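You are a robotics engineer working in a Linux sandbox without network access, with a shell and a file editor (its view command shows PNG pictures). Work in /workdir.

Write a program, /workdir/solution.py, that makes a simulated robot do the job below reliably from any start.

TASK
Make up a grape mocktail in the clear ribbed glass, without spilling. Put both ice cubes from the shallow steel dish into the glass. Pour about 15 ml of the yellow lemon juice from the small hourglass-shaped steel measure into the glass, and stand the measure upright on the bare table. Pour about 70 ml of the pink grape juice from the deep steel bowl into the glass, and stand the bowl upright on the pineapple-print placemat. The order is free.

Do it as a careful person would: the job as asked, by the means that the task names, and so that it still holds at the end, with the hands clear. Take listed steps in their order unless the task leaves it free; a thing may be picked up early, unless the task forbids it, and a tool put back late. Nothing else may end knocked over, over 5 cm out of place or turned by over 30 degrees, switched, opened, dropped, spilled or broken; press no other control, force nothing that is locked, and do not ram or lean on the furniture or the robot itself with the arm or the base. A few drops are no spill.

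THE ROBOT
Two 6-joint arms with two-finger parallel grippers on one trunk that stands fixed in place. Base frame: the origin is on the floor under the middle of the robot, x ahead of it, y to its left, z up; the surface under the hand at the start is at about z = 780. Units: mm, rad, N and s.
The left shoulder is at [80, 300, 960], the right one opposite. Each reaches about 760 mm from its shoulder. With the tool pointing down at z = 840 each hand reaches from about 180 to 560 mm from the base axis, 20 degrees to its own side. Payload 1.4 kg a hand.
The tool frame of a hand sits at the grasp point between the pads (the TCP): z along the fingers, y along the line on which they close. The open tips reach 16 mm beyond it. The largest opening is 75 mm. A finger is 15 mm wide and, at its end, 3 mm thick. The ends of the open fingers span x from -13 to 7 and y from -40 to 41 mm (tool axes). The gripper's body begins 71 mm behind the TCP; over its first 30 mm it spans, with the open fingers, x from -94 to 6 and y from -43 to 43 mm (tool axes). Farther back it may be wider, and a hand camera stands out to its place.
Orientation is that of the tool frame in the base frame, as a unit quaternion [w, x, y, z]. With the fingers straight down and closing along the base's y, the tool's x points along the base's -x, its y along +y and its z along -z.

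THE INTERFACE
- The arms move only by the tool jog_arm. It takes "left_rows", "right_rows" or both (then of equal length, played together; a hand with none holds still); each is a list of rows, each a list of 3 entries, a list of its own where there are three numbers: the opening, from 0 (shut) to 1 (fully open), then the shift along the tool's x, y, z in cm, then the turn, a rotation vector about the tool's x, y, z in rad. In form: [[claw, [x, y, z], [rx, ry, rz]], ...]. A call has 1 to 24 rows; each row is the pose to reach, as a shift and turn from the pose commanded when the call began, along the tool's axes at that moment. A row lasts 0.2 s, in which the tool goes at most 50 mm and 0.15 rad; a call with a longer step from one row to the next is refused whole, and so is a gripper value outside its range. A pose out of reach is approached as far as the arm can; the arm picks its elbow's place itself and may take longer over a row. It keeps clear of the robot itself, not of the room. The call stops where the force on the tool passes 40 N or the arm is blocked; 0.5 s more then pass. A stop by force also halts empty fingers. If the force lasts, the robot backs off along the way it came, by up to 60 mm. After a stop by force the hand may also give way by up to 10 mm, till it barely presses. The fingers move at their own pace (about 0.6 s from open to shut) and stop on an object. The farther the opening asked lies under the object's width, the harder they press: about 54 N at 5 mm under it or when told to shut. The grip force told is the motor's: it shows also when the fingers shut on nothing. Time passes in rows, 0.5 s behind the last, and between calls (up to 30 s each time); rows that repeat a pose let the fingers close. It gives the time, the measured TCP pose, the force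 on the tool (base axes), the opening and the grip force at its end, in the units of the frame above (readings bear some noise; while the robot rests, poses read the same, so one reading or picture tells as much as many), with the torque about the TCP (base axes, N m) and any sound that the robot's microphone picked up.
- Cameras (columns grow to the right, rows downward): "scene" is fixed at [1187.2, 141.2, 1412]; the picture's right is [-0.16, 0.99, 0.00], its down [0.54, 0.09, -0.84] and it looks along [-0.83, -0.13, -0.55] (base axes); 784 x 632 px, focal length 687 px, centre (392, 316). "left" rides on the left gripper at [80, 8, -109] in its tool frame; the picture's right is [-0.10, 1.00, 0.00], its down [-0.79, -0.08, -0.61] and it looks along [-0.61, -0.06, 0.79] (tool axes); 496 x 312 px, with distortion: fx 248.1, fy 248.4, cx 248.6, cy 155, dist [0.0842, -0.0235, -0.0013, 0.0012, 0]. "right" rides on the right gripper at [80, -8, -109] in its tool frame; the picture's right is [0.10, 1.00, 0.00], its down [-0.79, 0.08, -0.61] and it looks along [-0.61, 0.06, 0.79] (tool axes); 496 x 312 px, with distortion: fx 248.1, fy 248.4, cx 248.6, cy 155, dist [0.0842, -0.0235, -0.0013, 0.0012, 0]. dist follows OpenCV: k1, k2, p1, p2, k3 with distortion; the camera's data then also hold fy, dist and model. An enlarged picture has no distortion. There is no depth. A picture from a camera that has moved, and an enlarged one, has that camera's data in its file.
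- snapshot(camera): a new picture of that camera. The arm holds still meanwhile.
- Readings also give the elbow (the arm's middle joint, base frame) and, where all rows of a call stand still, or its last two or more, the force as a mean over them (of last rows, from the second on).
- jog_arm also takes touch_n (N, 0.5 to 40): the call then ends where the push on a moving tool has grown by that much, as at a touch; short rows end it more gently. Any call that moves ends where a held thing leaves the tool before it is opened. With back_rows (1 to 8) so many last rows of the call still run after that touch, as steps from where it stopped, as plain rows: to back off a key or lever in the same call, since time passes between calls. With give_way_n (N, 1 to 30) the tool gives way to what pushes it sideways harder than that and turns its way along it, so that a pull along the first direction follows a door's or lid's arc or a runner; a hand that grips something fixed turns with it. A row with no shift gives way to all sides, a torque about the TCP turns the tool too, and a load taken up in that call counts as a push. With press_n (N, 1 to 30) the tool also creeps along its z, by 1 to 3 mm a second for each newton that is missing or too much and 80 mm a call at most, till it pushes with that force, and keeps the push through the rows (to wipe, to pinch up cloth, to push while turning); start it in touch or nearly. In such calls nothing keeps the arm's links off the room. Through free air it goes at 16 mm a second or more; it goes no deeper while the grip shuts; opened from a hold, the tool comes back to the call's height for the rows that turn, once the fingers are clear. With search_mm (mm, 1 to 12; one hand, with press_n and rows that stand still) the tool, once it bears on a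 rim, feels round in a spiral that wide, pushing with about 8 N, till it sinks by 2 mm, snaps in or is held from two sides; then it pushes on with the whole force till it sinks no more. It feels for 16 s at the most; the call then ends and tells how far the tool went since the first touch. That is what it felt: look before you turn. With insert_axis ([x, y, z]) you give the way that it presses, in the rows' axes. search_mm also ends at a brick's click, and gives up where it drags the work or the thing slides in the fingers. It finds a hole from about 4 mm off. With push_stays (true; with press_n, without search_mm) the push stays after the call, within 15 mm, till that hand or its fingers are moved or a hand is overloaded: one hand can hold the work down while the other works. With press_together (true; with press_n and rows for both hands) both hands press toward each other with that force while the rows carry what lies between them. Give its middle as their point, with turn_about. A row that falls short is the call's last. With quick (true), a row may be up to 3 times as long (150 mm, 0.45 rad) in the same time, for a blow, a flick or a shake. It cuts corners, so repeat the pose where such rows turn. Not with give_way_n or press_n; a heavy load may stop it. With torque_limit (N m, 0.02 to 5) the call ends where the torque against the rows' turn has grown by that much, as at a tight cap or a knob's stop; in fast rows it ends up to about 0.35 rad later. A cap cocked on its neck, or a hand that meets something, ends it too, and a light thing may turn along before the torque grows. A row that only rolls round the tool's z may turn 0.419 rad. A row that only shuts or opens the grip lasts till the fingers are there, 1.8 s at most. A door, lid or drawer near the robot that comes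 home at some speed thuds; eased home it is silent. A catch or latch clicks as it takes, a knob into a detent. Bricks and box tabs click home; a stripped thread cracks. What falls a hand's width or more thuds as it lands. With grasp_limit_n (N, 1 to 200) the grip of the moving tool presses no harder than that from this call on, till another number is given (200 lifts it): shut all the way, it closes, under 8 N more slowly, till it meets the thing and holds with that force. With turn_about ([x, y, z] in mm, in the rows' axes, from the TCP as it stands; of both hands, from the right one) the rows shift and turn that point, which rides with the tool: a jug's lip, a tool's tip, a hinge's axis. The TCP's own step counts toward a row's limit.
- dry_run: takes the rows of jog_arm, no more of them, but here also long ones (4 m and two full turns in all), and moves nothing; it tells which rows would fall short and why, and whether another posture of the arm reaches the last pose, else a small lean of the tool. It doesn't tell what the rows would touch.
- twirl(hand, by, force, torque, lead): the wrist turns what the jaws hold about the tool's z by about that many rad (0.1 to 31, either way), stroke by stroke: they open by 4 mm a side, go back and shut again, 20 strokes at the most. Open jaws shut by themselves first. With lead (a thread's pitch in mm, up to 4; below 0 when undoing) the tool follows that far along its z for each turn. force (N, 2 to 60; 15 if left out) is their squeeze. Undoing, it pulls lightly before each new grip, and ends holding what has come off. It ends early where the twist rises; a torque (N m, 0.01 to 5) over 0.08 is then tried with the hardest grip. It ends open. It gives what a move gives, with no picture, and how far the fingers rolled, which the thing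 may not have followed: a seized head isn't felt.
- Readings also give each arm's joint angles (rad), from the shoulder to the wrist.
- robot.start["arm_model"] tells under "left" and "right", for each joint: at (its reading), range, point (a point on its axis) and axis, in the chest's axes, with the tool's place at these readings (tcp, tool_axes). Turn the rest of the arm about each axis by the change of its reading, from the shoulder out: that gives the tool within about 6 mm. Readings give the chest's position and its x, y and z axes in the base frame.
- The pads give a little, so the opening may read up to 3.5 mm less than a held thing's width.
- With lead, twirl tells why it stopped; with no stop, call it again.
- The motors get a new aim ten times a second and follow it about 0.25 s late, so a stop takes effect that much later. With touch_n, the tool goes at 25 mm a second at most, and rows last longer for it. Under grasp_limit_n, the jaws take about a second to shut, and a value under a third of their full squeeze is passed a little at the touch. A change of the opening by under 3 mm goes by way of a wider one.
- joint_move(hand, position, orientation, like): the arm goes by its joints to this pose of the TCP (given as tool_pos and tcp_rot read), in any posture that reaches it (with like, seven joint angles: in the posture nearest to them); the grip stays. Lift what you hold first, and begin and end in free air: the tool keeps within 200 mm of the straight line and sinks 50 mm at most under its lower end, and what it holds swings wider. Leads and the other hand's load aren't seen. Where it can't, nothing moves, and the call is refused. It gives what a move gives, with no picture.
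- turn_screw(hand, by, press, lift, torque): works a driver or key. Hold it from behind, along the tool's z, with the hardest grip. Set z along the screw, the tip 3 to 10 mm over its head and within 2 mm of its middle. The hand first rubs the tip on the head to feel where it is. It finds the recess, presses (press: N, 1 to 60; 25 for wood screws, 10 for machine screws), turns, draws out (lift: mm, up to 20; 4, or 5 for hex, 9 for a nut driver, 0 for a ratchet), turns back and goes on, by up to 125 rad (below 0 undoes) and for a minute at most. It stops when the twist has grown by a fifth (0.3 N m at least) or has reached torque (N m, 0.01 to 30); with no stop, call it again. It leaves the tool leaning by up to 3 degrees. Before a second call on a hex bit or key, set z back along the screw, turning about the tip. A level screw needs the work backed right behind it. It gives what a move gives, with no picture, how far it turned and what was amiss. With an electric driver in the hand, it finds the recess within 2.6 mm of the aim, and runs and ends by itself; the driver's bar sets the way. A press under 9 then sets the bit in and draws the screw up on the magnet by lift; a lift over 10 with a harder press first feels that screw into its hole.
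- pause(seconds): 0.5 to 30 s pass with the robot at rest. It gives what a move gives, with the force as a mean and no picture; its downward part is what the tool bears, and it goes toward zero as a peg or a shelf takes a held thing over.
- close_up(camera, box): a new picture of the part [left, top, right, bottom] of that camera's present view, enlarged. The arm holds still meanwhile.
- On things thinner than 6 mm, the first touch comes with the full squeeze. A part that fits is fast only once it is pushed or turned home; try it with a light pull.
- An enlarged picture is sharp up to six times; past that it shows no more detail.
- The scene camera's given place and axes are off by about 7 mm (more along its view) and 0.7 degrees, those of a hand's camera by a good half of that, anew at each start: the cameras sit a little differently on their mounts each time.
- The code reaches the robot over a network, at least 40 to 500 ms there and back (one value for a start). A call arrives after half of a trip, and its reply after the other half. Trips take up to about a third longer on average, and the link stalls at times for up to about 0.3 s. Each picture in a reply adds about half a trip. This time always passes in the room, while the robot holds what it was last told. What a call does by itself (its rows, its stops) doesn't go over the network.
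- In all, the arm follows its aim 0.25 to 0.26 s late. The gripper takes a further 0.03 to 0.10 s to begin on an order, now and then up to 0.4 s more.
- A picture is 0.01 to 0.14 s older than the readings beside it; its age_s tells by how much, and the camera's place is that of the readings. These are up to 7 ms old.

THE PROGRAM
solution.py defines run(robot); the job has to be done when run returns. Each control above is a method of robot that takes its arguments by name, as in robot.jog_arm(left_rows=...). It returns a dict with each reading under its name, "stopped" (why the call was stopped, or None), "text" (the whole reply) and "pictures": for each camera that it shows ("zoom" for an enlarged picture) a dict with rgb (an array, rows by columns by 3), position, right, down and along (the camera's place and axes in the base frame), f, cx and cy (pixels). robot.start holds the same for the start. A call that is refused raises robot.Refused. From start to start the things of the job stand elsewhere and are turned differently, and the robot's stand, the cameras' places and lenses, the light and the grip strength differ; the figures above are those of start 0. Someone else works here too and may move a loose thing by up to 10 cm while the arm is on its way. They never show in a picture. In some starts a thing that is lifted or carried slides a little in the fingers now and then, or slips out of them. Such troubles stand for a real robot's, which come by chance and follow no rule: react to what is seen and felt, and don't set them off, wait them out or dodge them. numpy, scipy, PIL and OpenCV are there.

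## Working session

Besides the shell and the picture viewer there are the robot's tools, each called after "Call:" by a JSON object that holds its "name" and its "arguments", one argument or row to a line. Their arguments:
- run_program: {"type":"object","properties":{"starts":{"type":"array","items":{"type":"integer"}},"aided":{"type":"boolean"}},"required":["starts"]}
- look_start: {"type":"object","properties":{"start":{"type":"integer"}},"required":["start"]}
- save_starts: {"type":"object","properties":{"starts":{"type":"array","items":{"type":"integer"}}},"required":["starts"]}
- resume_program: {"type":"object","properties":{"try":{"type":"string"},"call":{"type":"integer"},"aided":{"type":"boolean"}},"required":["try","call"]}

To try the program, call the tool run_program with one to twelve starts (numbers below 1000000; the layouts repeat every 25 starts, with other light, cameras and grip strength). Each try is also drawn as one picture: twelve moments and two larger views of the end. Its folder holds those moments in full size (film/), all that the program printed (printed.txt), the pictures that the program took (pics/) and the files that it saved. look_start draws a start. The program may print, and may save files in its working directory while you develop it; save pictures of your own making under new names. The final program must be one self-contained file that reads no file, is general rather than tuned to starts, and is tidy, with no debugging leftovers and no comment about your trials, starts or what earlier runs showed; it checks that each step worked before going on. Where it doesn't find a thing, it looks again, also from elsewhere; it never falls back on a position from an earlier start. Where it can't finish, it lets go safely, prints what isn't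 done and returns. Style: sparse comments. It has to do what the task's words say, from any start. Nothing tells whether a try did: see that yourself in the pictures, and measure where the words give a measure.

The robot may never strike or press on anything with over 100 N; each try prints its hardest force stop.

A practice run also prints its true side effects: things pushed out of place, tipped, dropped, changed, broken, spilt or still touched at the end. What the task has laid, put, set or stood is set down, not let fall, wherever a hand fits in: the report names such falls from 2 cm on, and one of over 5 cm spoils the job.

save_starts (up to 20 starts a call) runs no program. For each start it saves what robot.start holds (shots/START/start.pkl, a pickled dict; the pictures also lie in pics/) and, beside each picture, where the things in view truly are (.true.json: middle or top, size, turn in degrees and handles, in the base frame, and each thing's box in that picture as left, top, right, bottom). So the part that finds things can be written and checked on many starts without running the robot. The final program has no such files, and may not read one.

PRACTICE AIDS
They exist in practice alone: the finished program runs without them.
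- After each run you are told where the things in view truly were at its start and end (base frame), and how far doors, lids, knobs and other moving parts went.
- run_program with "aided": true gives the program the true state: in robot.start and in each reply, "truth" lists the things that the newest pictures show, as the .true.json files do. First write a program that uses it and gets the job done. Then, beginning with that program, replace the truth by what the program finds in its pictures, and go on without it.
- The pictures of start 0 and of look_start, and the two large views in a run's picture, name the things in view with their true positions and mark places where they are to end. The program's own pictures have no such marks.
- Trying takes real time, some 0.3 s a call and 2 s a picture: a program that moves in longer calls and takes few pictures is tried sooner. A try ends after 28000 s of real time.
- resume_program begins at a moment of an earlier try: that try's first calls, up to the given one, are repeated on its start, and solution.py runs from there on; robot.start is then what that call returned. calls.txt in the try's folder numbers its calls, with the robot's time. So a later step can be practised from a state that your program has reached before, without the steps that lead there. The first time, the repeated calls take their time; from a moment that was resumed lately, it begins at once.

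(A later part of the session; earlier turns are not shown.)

Call:
{"name": "run_program", "arguments": {
  "starts": [112,113,114,115,116,117,118,119,120,121,122,123]
}}

```text
start 112: the program ran to its end; ended at 365 s after 274 calls; force stops 0; side effects: none; picture: runs/040_start112/film.png
truly, at the start (base frame, mm): ice cube middle [389.0, 147.0, 792.0], turned -104.0 degrees; ribbed glass middle [400.0, -41.0, 838.0], turned 125.0 degrees; ice cube middle [458.0, 95.0, 792.0], turned -3.0 degrees; spirit measure middle [479.0, -172.0, 824.0], turned -126.0 degrees; dark wooden table top [720.0, -50.0, 780.0], turned -90.0 degrees; steel bowl middle [684.0, -154.0, 812.0], turned 110.0 degrees; pineapple print placemat middle [698.0, -50.0, 781.0], its own corners [[518.0, 210.0, 781.0], [518.0, -310.0, 781.0], [878.0, -310.0, 781.0], [878.0, 210.0, 781.0]], 100% lying open; black grape middle [560.0, 341.0, 791.0], turned 67.0 degrees; black grape middle [565.0, 314.0, 790.0], turned -174.0 degrees; black grape middle [574.0, 290.0, 791.0], turned -83.0 degrees; ice dish middle [420.0, 120.0, 798.0], turned -90.0 degrees; black grape middle [578.0, 357.0, 790.0], turned 144.0 degrees; black grape middle [606.0, 286.0, 791.0], turned 39.0 degrees; black grape middle [607.0, 319.0, 791.0], turned 119.0 degrees; black grape middle [605.0, 345.0, 790.0], turned -19.0 degrees; grape dish middle [610.0, 325.0, 798.0], turned -90.0 degrees
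truly, at the end (base frame, mm): ice cube middle [406.0, -40.0, 817.0], turned -168.0 degrees; ribbed glass middle [400.0, -41.0, 838.0], turned 125.0 degrees; ice cube middle [391.0, -44.0, 835.0], turned -72.0 degrees; spirit measure middle [463.0, -170.0, 824.0], turned -126.0 degrees; dark wooden table top [720.0, -50.0, 780.0], turned -90.0 degrees; steel bowl middle [684.0, -155.0, 812.0], turned 93.0 degrees; pineapple print placemat middle [698.0, -50.0, 781.0], its own corners [[518.0, 210.0, 781.0], [518.0, -310.0, 781.0], [878.0, -310.0, 781.0], [878.0, 210.0, 781.0]], 100% lying open; kitchen scale tare button middle [544.0, 515.0, 799.0], slid to -0.0 (shut 0.0, open 2.0); lemon half middle [575.0, -595.0, 813.0], turned -90.0 degrees; black grape middle [560.0, 341.0, 791.0], turned 67.0 degrees; sugar spoon middle [608.0, 438.0, 784.0], turned 2.0 degrees; black grape middle [578.0, 357.0, 790.0], turned 144.0 degrees; black grape middle [565.0, 314.0, 790.0], turned -174.0 degrees; black grape middle [600.0, 372.0, 790.0], turned 12.0 degrees; black grape middle [605.0, 345.0, 790.0], turned -19.0 degrees; kitchen scale middle [630.0, 570.0, 789.0], turned -90.0 degrees
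truly, parts that move: kitchen scale tare button slides from 0 (shut) to 2 (open) mm: -0 at the start, -0 to -0 on the way, -0 at the end; blender speed dial turns from 0 (shut) to 120 (open) degrees: 0 at the start, 0 to 0 on the way, 0 at the end

start 113: the program ran to its end; ended at 419 s after 283 calls; force stops 0; side effects: none; picture: runs/040_start113/film.png
truly, at the start (base frame, mm): ice cube middle [661.0, 253.0, 792.0], turned -149.0 degrees; ribbed glass middle [514.0, 117.0, 838.0], turned 79.0 degrees; ice cube middle [674.0, 168.0, 792.0], turned -48.0 degrees; spirit measure middle [443.0, -35.0, 824.0], turned 109.0 degrees; dark wooden table top [757.0, -120.0, 780.0], turned -135.0 degrees; steel bowl middle [631.0, -123.0, 812.0], turned 56.0 degrees; pineapple print placemat middle [741.0, -105.0, 781.0], its own corners [[798.0, 206.0, 781.0], [430.0, -161.0, 781.0], [684.0, -416.0, 781.0], [1052.0, -48.0, 781.0]], 100% lying open; lemon half middle [269.0, -403.0, 813.0], turned -135.0 degrees; lemon half middle [329.0, -470.0, 814.0], turned -85.0 degrees; right table drawer middle [351.0, -153.0, 679.0], slid to 0.0 (shut 0.0, open 320.0); wooden board middle [247.0, -502.0, 788.0], turned -135.0 degrees; wooden muddler middle [583.0, -481.0, 796.0], turned -131.0 degrees; ice dish middle [665.0, 212.0, 798.0], turned -135.0 degrees; left table drawer middle [790.0, 285.0, 679.0], slid to 0.0 (shut 0.0, open 320.0)
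truly, at the end (base frame, mm): ribbed glass middle [514.0, 117.0, 838.0], turned 79.0 degrees; spirit measure middle [442.0, -37.0, 824.0], turned 108.0 degrees; dark wooden table top [757.0, -120.0, 780.0], turned -135.0 degrees; steel bowl middle [633.0, -122.0, 812.0], turned 62.0 degrees; pineapple print placemat middle [741.0, -105.0, 781.0], its own corners [[798.0, 206.0, 781.0], [430.0, -161.0, 781.0], [684.0, -416.0, 781.0], [1052.0, -48.0, 781.0]], 100% lying open; lid middle [311.0, -693.0, 990.0], turned -135.0 degrees; lemon half middle [269.0, -403.0, 813.0], turned -135.0 degrees; wooden board middle [247.0, -502.0, 788.0], turned -135.0 degrees; soda water bottle middle [311.0, -693.0, 886.0], turned -135.0 degrees; lemon reamer middle [435.0, -605.0, 817.0], turned -135.0 degrees; lid middle [403.0, -799.0, 1008.0], turned -135.0 degrees; wooden muddler middle [583.0, -481.0, 796.0], turned -131.0 degrees; lemonade bottle middle [403.0, -799.0, 896.0], turned -135.0 degrees
truly, parts that move: right table drawer slides from 0 (shut) to 320 (open) mm: 0 at the start, 0 to 0 on the way, 0 at the end; left table drawer slides from 0 (shut) to 320 (open) mm: 0 at the start, 0 to 0 on the way, 0 at the end

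start 114: the program ran to its end; ended at 386 s after 268 calls; force stops 0; side effects: none; picture: runs/040_start114/film.png
truly, at the start (base frame, mm): ice cube middle [389.0, 47.0, 792.0], turned -104.0 degrees; ribbed glass middle [366.0, -195.0, 838.0], turned 168.0 degrees; ice cube middle [458.0, -5.0, 792.0], turned -3.0 degrees; spirit measure middle [424.0, -412.0, 824.0], turned -36.0 degrees; dark wooden table top [720.0, -150.0, 780.0], turned -90.0 degrees; steel bowl middle [694.0, -16.0, 812.0], turned 108.0 degrees; pineapple print placemat middle [698.0, -150.0, 781.0], its own corners [[518.0, 110.0, 781.0], [518.0, -410.0, 781.0], [878.0, -410.0, 781.0], [878.0, 110.0, 781.0]], 100% lying open; black grape middle [560.0, 241.0, 791.0], turned 67.0 degrees; kitchen scale tare button middle [544.0, 415.0, 799.0], slid to -0.0 (shut 0.0, open 2.0); black grape middle [578.0, 257.0, 790.0], turned 144.0 degrees; black grape middle [565.0, 214.0, 790.0], turned -174.0 degrees; sugar spoon middle [608.0, 338.0, 784.0], turned 2.0 degrees; black grape middle [600.0, 272.0, 790.0], turned 12.0 degrees; black grape middle [574.0, 190.0, 791.0], turned -83.0 degrees; black grape middle [605.0, 245.0, 790.0], turned -19.0 degrees; grape dish middle [610.0, 225.0, 798.0], turned -90.0 degrees
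truly, at the end (base frame, mm): ribbed glass middle [366.0, -195.0, 838.0], turned 168.0 degrees; spirit measure middle [427.0, -413.0, 824.0], turned -41.0 degrees; dark wooden table top [720.0, -150.0, 780.0], turned -90.0 degrees; steel bowl middle [695.0, -16.0, 812.0], turned 109.0 degrees; pineapple print placemat middle [698.0, -150.0, 781.0], its own corners [[518.0, 110.0, 781.0], [518.0, -410.0, 781.0], [878.0, -410.0, 781.0], [878.0, 110.0, 781.0]], 100% lying open; kitchen scale tare button middle [544.0, 415.0, 799.0], slid to -0.0 (shut 0.0, open 2.0); kitchen scale middle [630.0, 470.0, 789.0], turned -90.0 degrees; lemon half middle [575.0, -695.0, 813.0], turned -90.0 degrees; sugar spoon middle [608.0, 338.0, 784.0], turned 2.0 degrees; black grape middle [560.0, 241.0, 791.0], turned 67.0 degrees; black grape middle [578.0, 257.0, 790.0], turned 144.0 degrees; black grape middle [600.0, 272.0, 790.0], turned 12.0 degrees; black grape middle [565.0, 214.0, 790.0], turned -174.0 degrees; black grape middle [605.0, 245.0, 790.0], turned -19.0 degrees; black grape middle [632.0, 267.0, 791.0], turned -5.0 degrees; lemon half middle [665.0, -700.0, 814.0], turned -40.0 degrees
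truly, parts that move: kitchen scale tare button slides from 0 (shut) to 2 (open) mm: -0 at the start, -0 to -0 on the way, -0 at the end; blender speed dial turns from 0 (shut) to 120 (open) degrees: 0 at the start, 0 to 0 on the way, 0 at the end

start 115: the program ran to its end; ended at 412 s after 281 calls; force stops 0; side effects: none; picture: runs/040_start115/film.png
truly, at the start (base frame, mm): ice cube middle [389.0, 247.0, 792.0], turned -104.0 degrees; ribbed glass middle [410.0, 61.0, 838.0], turned -2.0 degrees; ice cube middle [458.0, 195.0, 792.0], turned -3.0 degrees; spirit measure middle [328.0, -111.0, 824.0], turned 32.0 degrees; dark wooden table top [720.0, 50.0, 780.0], turned -90.0 degrees; steel bowl middle [622.0, -80.0, 812.0], turned 149.0 degrees; pineapple print placemat middle [698.0, 50.0, 781.0], its own corners [[518.0, 310.0, 781.0], [518.0, -210.0, 781.0], [878.0, -210.0, 781.0], [878.0, 310.0, 781.0]], 100% lying open; ice dish middle [420.0, 220.0, 798.0], turned -90.0 degrees; black grape middle [574.0, 390.0, 791.0], turned -83.0 degrees; black grape middle [565.0, 414.0, 790.0], turned -174.0 degrees; black grape middle [560.0, 441.0, 791.0], turned 67.0 degrees; black grape middle [606.0, 386.0, 791.0], turned 39.0 degrees; black grape middle [578.0, 457.0, 790.0], turned 144.0 degrees; black grape middle [607.0, 419.0, 791.0], turned 119.0 degrees; grape dish middle [610.0, 425.0, 798.0], turned -90.0 degrees; black grape middle [605.0, 445.0, 790.0], turned -19.0 degrees
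truly, at the end (base frame, mm): ribbed glass middle [410.0, 61.0, 838.0], turned -2.0 degrees; spirit measure middle [343.0, -81.0, 824.0], turned 38.0 degrees; dark wooden table top [720.0, 50.0, 780.0], turned -90.0 degrees; steel bowl middle [624.0, -80.0, 812.0], turned 151.0 degrees; pineapple print placemat middle [698.0, 50.0, 781.0], its own corners [[518.0, 310.0, 781.0], [518.0, -210.0, 781.0], [878.0, -210.0, 781.0], [878.0, 310.0, 781.0]], 100% lying open; lemon half middle [575.0, -495.0, 813.0], turned -90.0 degrees; black grape middle [560.0, 441.0, 791.0], turned 67.0 degrees; kitchen scale tare button middle [544.0, 615.0, 799.0], slid to -0.0 (shut 0.0, open 2.0); black grape middle [565.0, 414.0, 790.0], turned -174.0 degrees; black grape middle [578.0, 457.0, 790.0], turned 144.0 degrees; black grape middle [574.0, 390.0, 791.0], turned -83.0 degrees; lemon half middle [610.0, -565.0, 811.0], turned 10.0 degrees; black grape middle [600.0, 472.0, 790.0], turned 12.0 degrees; sugar spoon middle [608.0, 538.0, 784.0], turned 2.0 degrees; mint sprig middle [564.0, -656.0, 799.0], turned -105.0 degrees; black grape middle [605.0, 445.0, 790.0], turned -19.0 degrees
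truly, parts that move: kitchen scale tare button slides from 0 (shut) to 2 (open) mm: -0 at the start, -0 to -0 on the way, -0 at the end

start 116: the program ran to its end; ended at 439 s after 277 calls; force stops 0; side effects: none; picture: runs/040_start116/film.png
truly, at the start (base frame, mm): ice cube middle [379.0, -101.0, 792.0], turned -149.0 degrees; ribbed glass middle [206.0, -234.0, 838.0], turned -90.0 degrees; ice cube middle [391.0, -186.0, 792.0], turned -48.0 degrees; spirit measure middle [16.0, -500.0, 824.0], turned 58.0 degrees; dark wooden table top [474.0, -474.0, 780.0], turned -135.0 degrees; steel bowl middle [595.0, -421.0, 812.0], turned 52.0 degrees; pineapple print placemat middle [458.0, -458.0, 781.0], its own corners [[515.0, -147.0, 781.0], [147.0, -515.0, 781.0], [402.0, -769.0, 781.0], [769.0, -402.0, 781.0]], 100% lying open; ice dish middle [382.0, -141.0, 798.0], turned -135.0 degrees; black grape middle [611.0, -130.0, 791.0], turned -128.0 degrees; black grape middle [631.0, -156.0, 791.0], turned -6.0 degrees; black grape middle [622.0, -106.0, 790.0], turned 141.0 degrees; black grape middle [664.0, -165.0, 790.0], turned -107.0 degrees; black grape middle [655.0, -133.0, 791.0], turned 74.0 degrees; left table drawer middle [507.0, -68.0, 679.0], slid to 0.0 (shut 0.0, open 320.0); grape dish middle [661.0, -131.0, 798.0], turned -135.0 degrees; black grape middle [690.0, -169.0, 790.0], turned 5.0 degrees
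truly, at the end (base frame, mm): ribbed glass middle [206.0, -234.0, 838.0], turned -90.0 degrees; spirit measure middle [31.0, -545.0, 824.0], turned -104.0 degrees; dark wooden table top [474.0, -474.0, 780.0], turned -135.0 degrees; steel bowl middle [595.0, -419.0, 812.0], turned 30.0 degrees; pineapple print placemat middle [458.0, -458.0, 781.0], its own corners [[515.0, -147.0, 781.0], [147.0, -515.0, 781.0], [402.0, -769.0, 781.0], [769.0, -402.0, 781.0]], 100% lying open; ice dish middle [382.0, -141.0, 798.0], turned -135.0 degrees; black grape middle [611.0, -130.0, 791.0], turned -128.0 degrees; black grape middle [631.0, -156.0, 791.0], turned -6.0 degrees; black grape middle [622.0, -106.0, 790.0], turned 141.0 degrees; black grape middle [654.0, -185.0, 791.0], turned 170.0 degrees; black grape middle [655.0, -133.0, 791.0], turned 74.0 degrees; black grape middle [664.0, -165.0, 790.0], turned -107.0 degrees; black grape middle [637.0, -85.0, 791.0], turned 22.0 degrees; grape dish middle [661.0, -131.0, 798.0], turned -135.0 degrees; black grape middle [680.0, -141.0, 791.0], turned -89.0 degrees; black grape middle [690.0, -169.0, 790.0], turned 5.0 degrees
truly, parts that move: left table drawer slides from 0 (shut) to 320 (open) mm: 0 at the start, 0 to 0 on the way, 0 at the end; blender paddle turns from 0 (shut) to 180 (open) degrees: -0 at the start, -0 to -0 on the way, -0 at the end; kitchen scale tare button slides from 0 (shut) to 2 (open) mm: -0 at the start, -0 to -0 on the way, -0 at the end; blender speed dial turns from 0 (shut) to 120 (open) degrees: 0 at the start, 0 to 0 on the way, 0 at the end

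start 117: the program ran to its end; ended at 396 s after 272 calls; force stops 0; side effects: none; picture: runs/040_start117/film.png
truly, at the start (base frame, mm): ice cube middle [339.0, 97.0, 792.0], turned -104.0 degrees; ribbed glass middle [404.0, -105.0, 838.0], turned 12.0 degrees; ice cube middle [408.0, 45.0, 792.0], turned -3.0 degrees; spirit measure middle [307.0, -169.0, 824.0], turned -159.0 degrees; dark wooden table top [670.0, -100.0, 780.0], turned -90.0 degrees; steel bowl middle [719.0, -81.0, 812.0], turned 89.0 degrees; pineapple print placemat middle [648.0, -100.0, 781.0], its own corners [[468.0, 160.0, 781.0], [468.0, -360.0, 781.0], [828.0, -360.0, 781.0], [828.0, 160.0, 781.0]], 100% lying open; black grape middle [510.0, 291.0, 791.0], turned 67.0 degrees; black grape middle [515.0, 264.0, 790.0], turned -174.0 degrees; black grape middle [528.0, 307.0, 790.0], turned 144.0 degrees; black grape middle [524.0, 240.0, 791.0], turned -83.0 degrees; black grape middle [550.0, 322.0, 790.0], turned 12.0 degrees; black grape middle [555.0, 295.0, 790.0], turned -19.0 degrees; black grape middle [557.0, 269.0, 791.0], turned 119.0 degrees; grape dish middle [560.0, 275.0, 798.0], turned -90.0 degrees; black grape middle [556.0, 236.0, 791.0], turned 39.0 degrees
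truly, at the end (base frame, mm): ribbed glass middle [404.0, -105.0, 838.0], turned 12.0 degrees; spirit measure middle [306.0, -167.0, 824.0], turned -153.0 degrees; steel bowl middle [721.0, -82.0, 812.0], turned 103.0 degrees; pineapple print placemat middle [648.0, -100.0, 781.0], its own corners [[468.0, 160.0, 781.0], [468.0, -360.0, 781.0], [828.0, -360.0, 781.0], [828.0, 160.0, 781.0]], 100% lying open; lemon half middle [525.0, -645.0, 813.0], turned -90.0 degrees; lemon half middle [560.0, -715.0, 811.0], turned 10.0 degrees; grape dish middle [560.0, 275.0, 798.0], turned -90.0 degrees; lemon half middle [615.0, -650.0, 814.0], turned -40.0 degrees; black grape middle [557.0, 269.0, 791.0], turned 119.0 degrees; black grape middle [556.0, 236.0, 791.0], turned 39.0 degrees; wooden board middle [580.0, -730.0, 788.0], turned -90.0 degrees; mint sprig middle [514.0, -806.0, 799.0], turned -105.0 degrees
truly, parts that move: kitchen scale tare button slides from 0 (shut) to 2 (open) mm: -0 at the start, -0 to -0 on the way, -0 at the end; blender speed dial turns from 0 (shut) to 120 (open) degrees: 0 at the start, 0 to 0 on the way, 0 at the end; blender paddle turns from 0 (shut) to 180 (open) degrees: -0 at the start, -0 to -0 on the way, -0 at the end

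start 118: the program ran to its end; ended at 419 s after 260 calls; force stops 0; side effects: none; picture: runs/040_start118/film.png
truly, at the start (base frame, mm): ice cube middle [439.0, 197.0, 792.0], turned -104.0 degrees; ribbed glass middle [473.0, 36.0, 838.0], turned 8.0 degrees; ice cube middle [508.0, 145.0, 792.0], turned -3.0 degrees; spirit measure middle [373.0, -180.0, 824.0], turned -89.0 degrees; dark wooden table top [770.0, 0.0, 780.0], turned -90.0 degrees; steel bowl middle [753.0, -28.0, 812.0], turned 20.0 degrees; pineapple print placemat middle [748.0, 0.0, 781.0], its own corners [[568.0, 260.0, 781.0], [568.0, -260.0, 781.0], [928.0, -260.0, 781.0], [928.0, 260.0, 781.0]], 100% lying open; ice dish middle [470.0, 170.0, 798.0], turned -90.0 degrees; black grape middle [615.0, 364.0, 790.0], turned -174.0 degrees; black grape middle [624.0, 340.0, 791.0], turned -83.0 degrees; black grape middle [610.0, 391.0, 791.0], turned 67.0 degrees; black grape middle [628.0, 407.0, 790.0], turned 144.0 degrees; black grape middle [656.0, 336.0, 791.0], turned 39.0 degrees; black grape middle [657.0, 369.0, 791.0], turned 119.0 degrees; grape dish middle [660.0, 375.0, 798.0], turned -90.0 degrees; black grape middle [655.0, 395.0, 790.0], turned -19.0 degrees
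truly, at the end (base frame, mm): ribbed glass middle [473.0, 36.0, 838.0], turned 8.0 degrees; spirit measure middle [390.0, -180.0, 824.0], turned -97.0 degrees; dark wooden table top [770.0, 0.0, 780.0], turned -90.0 degrees; steel bowl middle [738.0, -26.0, 812.0], turned 19.0 degrees; pineapple print placemat middle [748.0, 0.0, 781.0], its own corners [[568.0, 260.0, 781.0], [568.0, -260.0, 781.0], [928.0, -260.0, 781.0], [928.0, 260.0, 781.0]], 100% lying open; lemon half middle [625.0, -545.0, 813.0], turned -90.0 degrees; black grape middle [610.0, 391.0, 791.0], turned 67.0 degrees; black grape middle [628.0, 407.0, 790.0], turned 144.0 degrees; black grape middle [615.0, 364.0, 790.0], turned -174.0 degrees; sugar spoon middle [658.0, 488.0, 784.0], turned 2.0 degrees; black grape middle [650.0, 422.0, 790.0], turned 12.0 degrees; black grape middle [624.0, 340.0, 791.0], turned -83.0 degrees; lemon half middle [660.0, -615.0, 811.0], turned 10.0 degrees; black grape middle [655.0, 395.0, 790.0], turned -19.0 degrees; mint sprig middle [614.0, -706.0, 799.0], turned -105.0 degrees; grape dish middle [660.0, 375.0, 798.0], turned -90.0 degrees
truly, parts that move: kitchen scale tare button slides from 0 (shut) to 2 (open) mm: -0 at the start, -0 to -0 on the way, -0 at the end

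start 119: the program ran to its end; ended at 436 s after 286 calls; force stops 0; side effects: none; picture: runs/040_start119/film.png
truly, at the start (base frame, mm): ice cube middle [389.0, 47.0, 792.0], turned -104.0 degrees; ribbed glass middle [355.0, -119.0, 838.0], turned 154.0 degrees; ice cube middle [458.0, -5.0, 792.0], turned -3.0 degrees; spirit measure middle [424.0, -267.0, 824.0], turned -65.0 degrees; dark wooden table top [720.0, -150.0, 780.0], turned -90.0 degrees; steel bowl middle [745.0, -102.0, 812.0], turned 16.0 degrees; pineapple print placemat middle [698.0, -150.0, 781.0], its own corners [[518.0, 110.0, 781.0], [518.0, -410.0, 781.0], [878.0, -410.0, 781.0], [878.0, 110.0, 781.0]], 100% lying open; black grape middle [560.0, 241.0, 791.0], turned 67.0 degrees; kitchen scale tare button middle [544.0, 415.0, 799.0], slid to -0.0 (shut 0.0, open 2.0); black grape middle [578.0, 257.0, 790.0], turned 144.0 degrees; black grape middle [565.0, 214.0, 790.0], turned -174.0 degrees; sugar spoon middle [608.0, 338.0, 784.0], turned 2.0 degrees; black grape middle [600.0, 272.0, 790.0], turned 12.0 degrees; black grape middle [574.0, 190.0, 791.0], turned -83.0 degrees; black grape middle [605.0, 245.0, 790.0], turned -19.0 degrees; grape dish middle [610.0, 225.0, 798.0], turned -90.0 degrees
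truly, at the end (base frame, mm): ribbed glass middle [355.0, -119.0, 838.0], turned 154.0 degrees; ice cube middle [364.0, -116.0, 835.0], turned -76.0 degrees; spirit measure middle [422.0, -267.0, 824.0], turned -63.0 degrees; dark wooden table top [720.0, -150.0, 780.0], turned -90.0 degrees; steel bowl middle [730.0, -104.0, 812.0], turned 11.0 degrees; pineapple print placemat middle [698.0, -150.0, 781.0], its own corners [[518.0, 110.0, 781.0], [518.0, -410.0, 781.0], [878.0, -410.0, 781.0], [878.0, 110.0, 781.0]], 100% lying open; kitchen scale tare button middle [544.0, 415.0, 799.0], slid to -0.0 (shut 0.0, open 2.0); kitchen scale middle [630.0, 470.0, 789.0], turned -90.0 degrees; lemon half middle [575.0, -695.0, 813.0], turned -90.0 degrees; sugar spoon middle [608.0, 338.0, 784.0], turned 2.0 degrees; black grape middle [560.0, 241.0, 791.0], turned 67.0 degrees; black grape middle [578.0, 257.0, 790.0], turned 144.0 degrees; black grape middle [600.0, 272.0, 790.0], turned 12.0 degrees; black grape middle [565.0, 214.0, 790.0], turned -174.0 degrees; black grape middle [605.0, 245.0, 790.0], turned -19.0 degrees; black grape middle [632.0, 267.0, 791.0], turned -5.0 degrees
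truly, parts that move: kitchen scale tare button slides from 0 (shut) to 2 (open) mm: -0 at the start, -0 to -0 on the way, -0 at the end; blender speed dial turns from 0 (shut) to 120 (open) degrees: 0 at the start, 0 to 0 on the way, 0 at the end; left table drawer slides from 0 (shut) to 320 (open) mm: 0 at the start, 0 to 0 on the way, 0 at the end

start 120: the program ran to its end; ended at 447 s after 281 calls; force stops 0; side effects: none; picture: runs/040_start120/film.png
truly, at the start (base frame, mm): ice cube middle [389.0, 147.0, 792.0], turned -104.0 degrees; ribbed glass middle [360.0, -141.0, 838.0], turned 117.0 degrees; ice cube middle [458.0, 95.0, 792.0], turned -3.0 degrees; spirit measure middle [453.0, -385.0, 824.0], turned 44.0 degrees; dark wooden table top [720.0, -50.0, 780.0], turned -90.0 degrees; steel bowl middle [710.0, -87.0, 812.0], turned -30.0 degrees; pineapple print placemat middle [698.0, -50.0, 781.0], its own corners [[518.0, 210.0, 781.0], [518.0, -310.0, 781.0], [878.0, -310.0, 781.0], [878.0, 210.0, 781.0]], 100% lying open; black grape middle [560.0, 341.0, 791.0], turned 67.0 degrees; black grape middle [565.0, 314.0, 790.0], turned -174.0 degrees; black grape middle [574.0, 290.0, 791.0], turned -83.0 degrees; ice dish middle [420.0, 120.0, 798.0], turned -90.0 degrees; black grape middle [578.0, 357.0, 790.0], turned 144.0 degrees; black grape middle [606.0, 286.0, 791.0], turned 39.0 degrees; black grape middle [607.0, 319.0, 791.0], turned 119.0 degrees; black grape middle [605.0, 345.0, 790.0], turned -19.0 degrees; grape dish middle [610.0, 325.0, 798.0], turned -90.0 degrees
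truly, at the end (base frame, mm): ribbed glass middle [360.0, -141.0, 838.0], turned 117.0 degrees; ice cube middle [356.0, -133.0, 836.0], turned 117.0 degrees; spirit measure middle [438.0, -384.0, 824.0], turned 45.0 degrees; dark wooden table top [720.0, -50.0, 780.0], turned -90.0 degrees; steel bowl middle [694.0, -89.0, 812.0], turned -21.0 degrees; pineapple print placemat middle [698.0, -50.0, 781.0], its own corners [[518.0, 210.0, 781.0], [518.0, -310.0, 781.0], [878.0, -310.0, 781.0], [878.0, 210.0, 781.0]], 100% lying open; lemon half middle [575.0, -595.0, 813.0], turned -90.0 degrees; sugar spoon middle [608.0, 438.0, 784.0], turned 2.0 degrees; black grape middle [560.0, 341.0, 791.0], turned 67.0 degrees; black grape middle [578.0, 357.0, 790.0], turned 144.0 degrees; black grape middle [565.0, 314.0, 790.0], turned -174.0 degrees; black grape middle [600.0, 372.0, 790.0], turned 12.0 degrees; black grape middle [605.0, 345.0, 790.0], turned -19.0 degrees; black grape middle [574.0, 290.0, 791.0], turned -83.0 degrees; lemon half middle [610.0, -665.0, 811.0], turned 10.0 degrees; grape dish middle [610.0, 325.0, 798.0], turned -90.0 degrees
truly, parts that move: kitchen scale tare button slides from 0 (shut) to 2 (open) mm: -0 at the start, -0 to -0 on the way, -0 at the end
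The bowl has slipped out of the fingers; juice may have been spilt.

start 121: the program ran to its end; ended at 420 s after 296 calls; force stops 0; side effects: none; picture: runs/040_start121/film.png
truly, at the start (base frame, mm): ice cube middle [389.0, 47.0, 792.0], turned -104.0 degrees; ribbed glass middle [336.0, -155.0, 838.0], turned 84.0 degrees; ice cube middle [458.0, -5.0, 792.0], turned -3.0 degrees; spirit measure middle [442.0, -242.0, 824.0], turned 33.0 degrees; dark wooden table top [720.0, -150.0, 780.0], turned -90.0 degrees; steel bowl middle [674.0, -209.0, 812.0], turned -52.0 degrees; pineapple print placemat middle [698.0, -150.0, 781.0], its own corners [[518.0, 110.0, 781.0], [518.0, -410.0, 781.0], [878.0, -410.0, 781.0], [878.0, 110.0, 781.0]], 100% lying open; black grape middle [560.0, 241.0, 791.0], turned 67.0 degrees; black grape middle [578.0, 257.0, 790.0], turned 144.0 degrees; black grape middle [565.0, 214.0, 790.0], turned -174.0 degrees; sugar spoon middle [608.0, 338.0, 784.0], turned 2.0 degrees; black grape middle [600.0, 272.0, 790.0], turned 12.0 degrees; black grape middle [574.0, 190.0, 791.0], turned -83.0 degrees; black grape middle [605.0, 245.0, 790.0], turned -19.0 degrees; grape dish middle [610.0, 225.0, 798.0], turned -90.0 degrees; black grape middle [607.0, 219.0, 791.0], turned 119.0 degrees
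truly, at the end (base frame, mm): ribbed glass middle [336.0, -155.0, 838.0], turned 84.0 degrees; spirit measure middle [439.0, -239.0, 824.0], turned 41.0 degrees; dark wooden table top [720.0, -150.0, 780.0], turned -90.0 degrees; steel bowl middle [676.0, -207.0, 812.0], turned -52.0 degrees; pineapple print placemat middle [698.0, -150.0, 781.0], its own corners [[518.0, 110.0, 781.0], [518.0, -410.0, 781.0], [878.0, -410.0, 781.0], [878.0, 110.0, 781.0]], 100% lying open; lemon half middle [575.0, -695.0, 813.0], turned -90.0 degrees; black grape middle [560.0, 241.0, 791.0], turned 67.0 degrees; black grape middle [578.0, 257.0, 790.0], turned 144.0 degrees; black grape middle [565.0, 214.0, 790.0], turned -174.0 degrees; grape dish middle [610.0, 225.0, 798.0], turned -90.0 degrees; lemon half middle [610.0, -765.0, 811.0], turned 10.0 degrees; lemon half middle [665.0, -700.0, 814.0], turned -40.0 degrees; black grape middle [574.0, 190.0, 791.0], turned -83.0 degrees; black grape middle [607.0, 219.0, 791.0], turned 119.0 degrees
truly, parts that move: left table drawer slides from 0 (shut) to 320 (open) mm: 0 at the start, 0 to 0 on the way, 0 at the end

start 122: the program ran to its end; ended at 445 s after 249 calls; force stops 0; side effects: none; picture: runs/040_start122/film.png
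truly, at the start (base frame, mm): ice cube middle [389.0, 347.0, 792.0], turned -104.0 degrees; ribbed glass middle [381.0, 140.0, 838.0], turned 156.0 degrees; ice cube middle [458.0, 295.0, 792.0], turned -3.0 degrees; spirit measure middle [347.0, -129.0, 824.0], turned -126.0 degrees; dark wooden table top [720.0, 150.0, 780.0], turned -90.0 degrees; steel bowl middle [782.0, 163.0, 812.0], turned -154.0 degrees; pineapple print placemat middle [698.0, 150.0, 781.0], its own corners [[518.0, 410.0, 781.0], [518.0, -110.0, 781.0], [878.0, -110.0, 781.0], [878.0, 410.0, 781.0]], 100% lying open; ice dish middle [420.0, 320.0, 798.0], turned -90.0 degrees; lemon half middle [575.0, -395.0, 813.0], turned -90.0 degrees; black grape middle [574.0, 490.0, 791.0], turned -83.0 degrees; black grape middle [565.0, 514.0, 790.0], turned -174.0 degrees; black grape middle [606.0, 486.0, 791.0], turned 39.0 degrees; lemon half middle [665.0, -400.0, 814.0], turned -40.0 degrees; black grape middle [560.0, 541.0, 791.0], turned 67.0 degrees; wooden board middle [630.0, -480.0, 788.0], turned -90.0 degrees; black grape middle [607.0, 519.0, 791.0], turned 119.0 degrees
truly, at the end (base frame, mm): ribbed glass middle [381.0, 140.0, 838.0], turned 157.0 degrees; ice cube middle [384.0, 148.0, 836.0], turned -19.0 degrees; spirit measure middle [377.0, -100.0, 824.0], turned -121.0 degrees; dark wooden table top [720.0, 150.0, 780.0], turned -90.0 degrees; steel bowl middle [767.0, 162.0, 812.0], turned -163.0 degrees; pineapple print placemat middle [698.0, 150.0, 781.0], its own corners [[518.0, 410.0, 781.0], [518.0, -110.0, 781.0], [878.0, -110.0, 781.0], [878.0, 410.0, 781.0]], 100% lying open; ice dish middle [420.0, 320.0, 798.0], turned -90.0 degrees; black grape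 middle [560.0, 541.0, 791.0], turned 67.0 degrees; black grape middle [565.0, 514.0, 790.0], turned -174.0 degrees; mint sprig middle [564.0, -556.0, 799.0], turned -105.0 degrees; black grape middle [574.0, 490.0, 791.0], turned -83.0 degrees; lemon half middle [575.0, -395.0, 813.0], turned -90.0 degrees; black grape middle [578.0, 557.0, 790.0], turned 144.0 degrees; lemon half middle [610.0, -465.0, 811.0], turned 10.0 degrees; black grape middle [606.0, 486.0, 791.0], turned 39.0 degrees; black grape middle [607.0, 519.0, 791.0], turned 119.0 degrees
truly, parts that move: blender speed dial turns from 0 (shut) to 120 (open) degrees: 0 at the start, 0 to 0 on the way, 0 at the end; blender paddle turns from 0 (shut) to 180 (open) degrees: -0 at the start, -0 to -0 on the way, -0 at the end; blender drive turns from 0 (shut) to 180 (open) degrees: 0 at the start, 0 to 0 on the way, 0 at the end

start 123: the program ran to its end; ended at 437 s after 267 calls; force stops 0; side effects: none; picture: runs/040_start123/film.png
truly, at the start (base frame, mm): ice cube middle [439.0, 297.0, 792.0], turned -104.0 degrees; ribbed glass middle [414.0, 59.0, 838.0], turned 170.0 degrees; ice cube middle [508.0, 245.0, 792.0], turned -3.0 degrees; spirit measure middle [490.0, -173.0, 824.0], turned 54.0 degrees; dark wooden table top [770.0, 100.0, 780.0], turned -90.0 degrees; steel bowl middle [647.0, 47.0, 812.0], turned 46.0 degrees; pineapple print placemat middle [748.0, 100.0, 781.0], its own corners [[568.0, 360.0, 781.0], [568.0, -160.0, 781.0], [928.0, -160.0, 781.0], [928.0, 360.0, 781.0]], 100% lying open; lemon half middle [625.0, -445.0, 813.0], turned -90.0 degrees; left table drawer middle [507.0, 410.0, 679.0], slid to 0.0 (shut 0.0, open 320.0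); lemon half middle [660.0, -515.0, 811.0], turned 10.0 degrees; lemon half middle [715.0, -450.0, 814.0], turned -40.0 degrees; ice dish middle [470.0, 270.0, 798.0], turned -90.0 degrees; wooden board middle [680.0, -530.0, 788.0], turned -90.0 degrees; grape dish middle [660.0, 475.0, 798.0], turned -90.0 degrees; mint sprig middle [680.0, -611.0, 799.0], turned -80.0 degrees
truly, at the end (base frame, mm): ribbed glass middle [414.0, 59.0, 838.0], turned 170.0 degrees; spirit measure middle [492.0, -189.0, 824.0], turned 49.0 degrees; dark wooden table top [770.0, 100.0, 780.0], turned -90.0 degrees; steel bowl middle [663.0, 47.0, 812.0], turned 49.0 degrees; pineapple print placemat middle [748.0, 100.0, 781.0], its own corners [[568.0, 360.0, 781.0], [568.0, -160.0, 781.0], [928.0, -160.0, 781.0], [928.0, 360.0, 781.0]], 100% lying open; ice dish middle [470.0, 270.0, 798.0], turned -90.0 degrees; lemon half middle [625.0, -445.0, 813.0], turned -90.0 degrees; mint sprig middle [614.0, -606.0, 799.0], turned -105.0 degrees; black grape middle [624.0, 440.0, 791.0], turned -83.0 degrees; lemon half middle [660.0, -515.0, 811.0], turned 10.0 degrees; black grape middle [657.0, 469.0, 791.0], turned 119.0 degrees; grape dish middle [660.0, 475.0, 798.0], turned -90.0 degrees; black grape middle [656.0, 436.0, 791.0], turned 39.0 degrees; wooden board middle [680.0, -530.0, 788.0], turned -90.0 degrees; black grape middle [680.0, 481.0, 791.0], turned -44.0 degrees; black grape middle [686.0, 453.0, 790.0], turned -62.0 degrees
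truly, parts that move: left table drawer slides from 0 (shut) to 320 (open) mm: 0 at the start, 0 to 0 on the way, 0 at the end
```

```bash
cd /workdir/dev; cat amounts2.py | head -50; cat p.py; cat ends2.py; ls ../runs/040_start120/pics | tail -75 | grep png | tr '\n' ' '; sed -n '195,281p' ../runs/040_start120/calls.txt | awk '{printf "%s:%s:%s ",$1,$2,substr($4,1,1)}'
```

```text
"""amounts from the pictures alone (no tape)"""
from common import *
PB=np.array([(0,68),(5,64),(10,59.5),(20,54.3),(30,50.8),(40,48.3),(50,46.3),(58,44),(61,39)],float).T; PM=np.array([(0,21),(52,8)],float).T
def vol(P,a,b): d=np.linspace(a,b,200); return np.pi*(np.interp(d,*P)**2).mean()*(b-a)/1e3
def prof(w,v,P,d): return np.array([Trace(w,partial(v.shore,x),P).support(.2) for x in d])
def top(d,s,a,b): m=(d>=a)&(d<=b); return d[m][s[m].argmax()],s[m].max()
def mount(s):
    M=shift([80,8*s,-109]); u,_,v=np.linalg.svd(np.array([[-.1*s,1,0],[-.79,-.08*s,-.61],[-.61,-.06*s,.79]]).T); M[:3,:3]=u@v; return M
ims=[]
for run in sys.argv[1:]:
    F=sorted(glob.glob(f'/workdir/runs/{run}/pics/*zoom.png')); sc=loadpic(sorted(glob.glob(f'/workdir/runs/{run}/pics/*scene.png'))[0][:-4])['position']; rig=Rig(); line=run
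    P=[(f,json.load(open(f[:-4]+'.json'))) for f in F]; m=Measure(); d=np.arange(5,45,.25); L=[]
    for f,c in P:
        if c['position']==sc or c['along'][2]>-.95 or c['position'][2]>1130: continue
        w=View(loadpic(f[:-4]),rig,'scene'); best=(0,None)
        for s in (1,-1):
            R=w.pose()@inverse(mount(s))@inverse(next(m.grips())[0])
            if w.sees(place(R,m.ring())).mean()<1 or np.ptp(w.project(place(R,m.ring()))[:,0])>220: continue
            poses=lambda x:R@shift(x*[5,5,5])
            Q=poses(climb([w],m.rim,poses,3,np.geomspace(2.5,.15,14),500)); best=max(best,(Trace(w,m.rim,Q).support(.3),Q),key=lambda b:b[0])
        if best[0]>.6:
            Q=best[1]; o=[]
            for x in np.arange(6,40,3.):
                poses=lambda y:Q@shift(y@[2*X,2*Y])
                S=poses(climb([w],partial(m.shore,x),poses,2,np.geomspace(.8,.2,4),100)); dd=d[abs(d-x)<=2]; o.append((*top(dd,prof(w,m,S,dd),0,99),S))
            x,c,S=max(o,key=lambda a:a[1]); L.append((f.split('/')[-1][:3],x,round(c,2)))
            im=bgr(w.rgb); draw(im,w,place(Q,m.ring(24))); draw(im,w,place(S,m.shore(x,UP*99)[0][::5]),(255,0,0)); last=crop(im,w.project(place(Q,m.ring())),260,.6)
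    if L: line+=f' measure {[(a,float(b)) for a,b,c in L if c>.4]} = {vol(PM,8.3,L[-1][1]):.1f} ml'; cv2.putText(last,run,(5,15),0,.5,(0,255,255),1); ims.append(last)
    b=Bowl(); d=np.arange(40,61,.25); o=[]
    for f,c in P[-8:]:
        if c['position']!=sc: continue
        w=View(loadpic(f[:-4]),rig,'scene'); mid=w.on_level(w.rays(w.size/2),b.top)
        spot=rim_spots([w],b,mid,140,lambda g:norm(g-mid)<60,1)
        if not spot: continue
        at,c=fit_standing(w,b,spot[0])
        if c>.55 and np.median((lambda i:i[...,0]/i[...,1])(w.flatten(level_grid(at,30,3))[0]))>1.08:
            s=prof(w,b,shift(at),d); ring=top(d,s,41,46)[0]; x,c=top(d,s,ring+7,ring+18); o.append(x-ring+44)
    line+=f' | bowl {np.median(o):.1f} = {vol(PB,46.8,np.median(o)):.1f} ml' if o else ' | bowl ?'
    print(line,flush=True)
sheet(ims,6,'/workdir/view/a.png',260,260)
from common import *
ims=[]
for arg in sys.argv[1:]:
    run,sel=arg.split(':'); F=sorted(glob.glob(f'/workdir/runs/{run}/pics/*.png'))
    if '..' in sel: a,b=sel.split('..'); F=F[int(a):int(b) if b else None]
    else: F=[f for f in F if int(f.split('/')[-1][:3]) in map(int,sel.split(','))]
    for f in F:
        im=cv2.imread(f); cv2.putText(im,run[-3:]+' '+f.split('/')[-1][:-4],(5,30),0,im.shape[1]/600,(0,255,255),2); ims.append(im)
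c=2 if len(ims)<=4 else 4 if len(ims)<=12 else 6
sheet(ims,c,'/workdir/view/a.png',1560//c,int(1560/c*.8))
from common import *
import re
ims=[]
for run in sys.argv[1:]:
    s=int(run.split('start')[1]); L=layout(s%25)
    im=cv2.imread(sorted(glob.glob(f'/workdir/runs/{run}/film/*.png'))[-1]); k=400/632; x0=(640-784*k)/2
    c=loadpic(sorted(glob.glob(f'/workdir/runs/{run}/pics/*scene.png'))[0][:-4]); v=View(c,Rig(),'scene')
    u=v.project(np.r_[L['glass'],800])*k+[x0,0]
    m=cv2.resize(cv2.getRectSubPix(im,(110,110),tuple(u)),(260,260),interpolation=cv2.INTER_CUBIC); cv2.putText(m,run,(5,15),0,.5,(0,255,255),1); ims.append(m)
sheet(ims,6,'/workdir/view/a.png',260,260)
221_zoom.png 222_zoom.png 227_zoom.png 228_zoom.png 229_zoom.png 230_zoom.png 231_zoom.png 235_zoom.png 236_zoom.png 241_zoom.png 250_zoom.png 251_zoom.png 253_zoom.png 257_zoom.png 258_zoom.png 259_zoom.png 260_zoom.png 264_zoom.png 265_zoom.png 273_zoom.png 279_zoom.png 280_zoom.png 281_zoom.png 282_zoom.png 283_zoom.png 286_zoom.png 287_zoom.png 288_zoom.png 294_zoom.png 295_zoom.png 300_zoom.png 301_zoom.png 303_zoom.png 304_zoom.png 314_zoom.png 315_zoom.png 317_zoom.png 318_zoom.png 195:326.0:j 196:326.2:c 197:326.6:c 198:326.8:c 199:327.2:c 200:327.5:c 201:331.0:j 202:333.0:j 203:333.2:c 204:333.5:c 205:335.2:j 206:337.3:j 207:338.2:j 208:339.0:j 209:339.2:c 210:340.7:j 211:342.4:j 212:344.9:j 213:345.8:j 214:346.8:j 215:348.1:j 216:351.0:j 217:351.2:c 218:351.5:c 219:354.4:j 220:354.6:c 221:359.1:j 222:364.9:j 223:368.3:j 224:368.5:c 225:368.8:c 226:369.2:c 227:369.5:c 228:373.0:j 229:375.1:j 230:375.3:c 231:375.6:c 232:377.2:j 233:378.1:j 234:380.2:j 235:381.1:j 236:382.1:j 237:383.1:j 238:384.0:j 239:384.2:c 240:385.6:j 241:387.5:j 242:390.1:j 243:394.6:j 244:394.8:c 245:395.2:c 246:395.5:c 247:395.9:c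 248:396.1:c 249:399.2:j 250:402.5:j 251:402.7:c 252:403.0:c 253:404.2:c 254:405.7:j 255:406.6:j 256:409.7:j 257:412.4:j 258:412.5:c 259:412.8:c 260:415.6:j 261:418.3:j 262:420.8:j 263:425.4:j 264:425.6:c 265:425.9:c 266:428.7:j 267:428.9:c 268:429.2:c 269:431.8:j 270:432.6:j 271:433.5:j 272:434.8:j 273:435.9:j 274:437.1:j 275:439.4:j 276:441.4:j 277:441.6:c 278:441.9:c 279:446.4:j 280:446.6:c 281:446.9:c 
```

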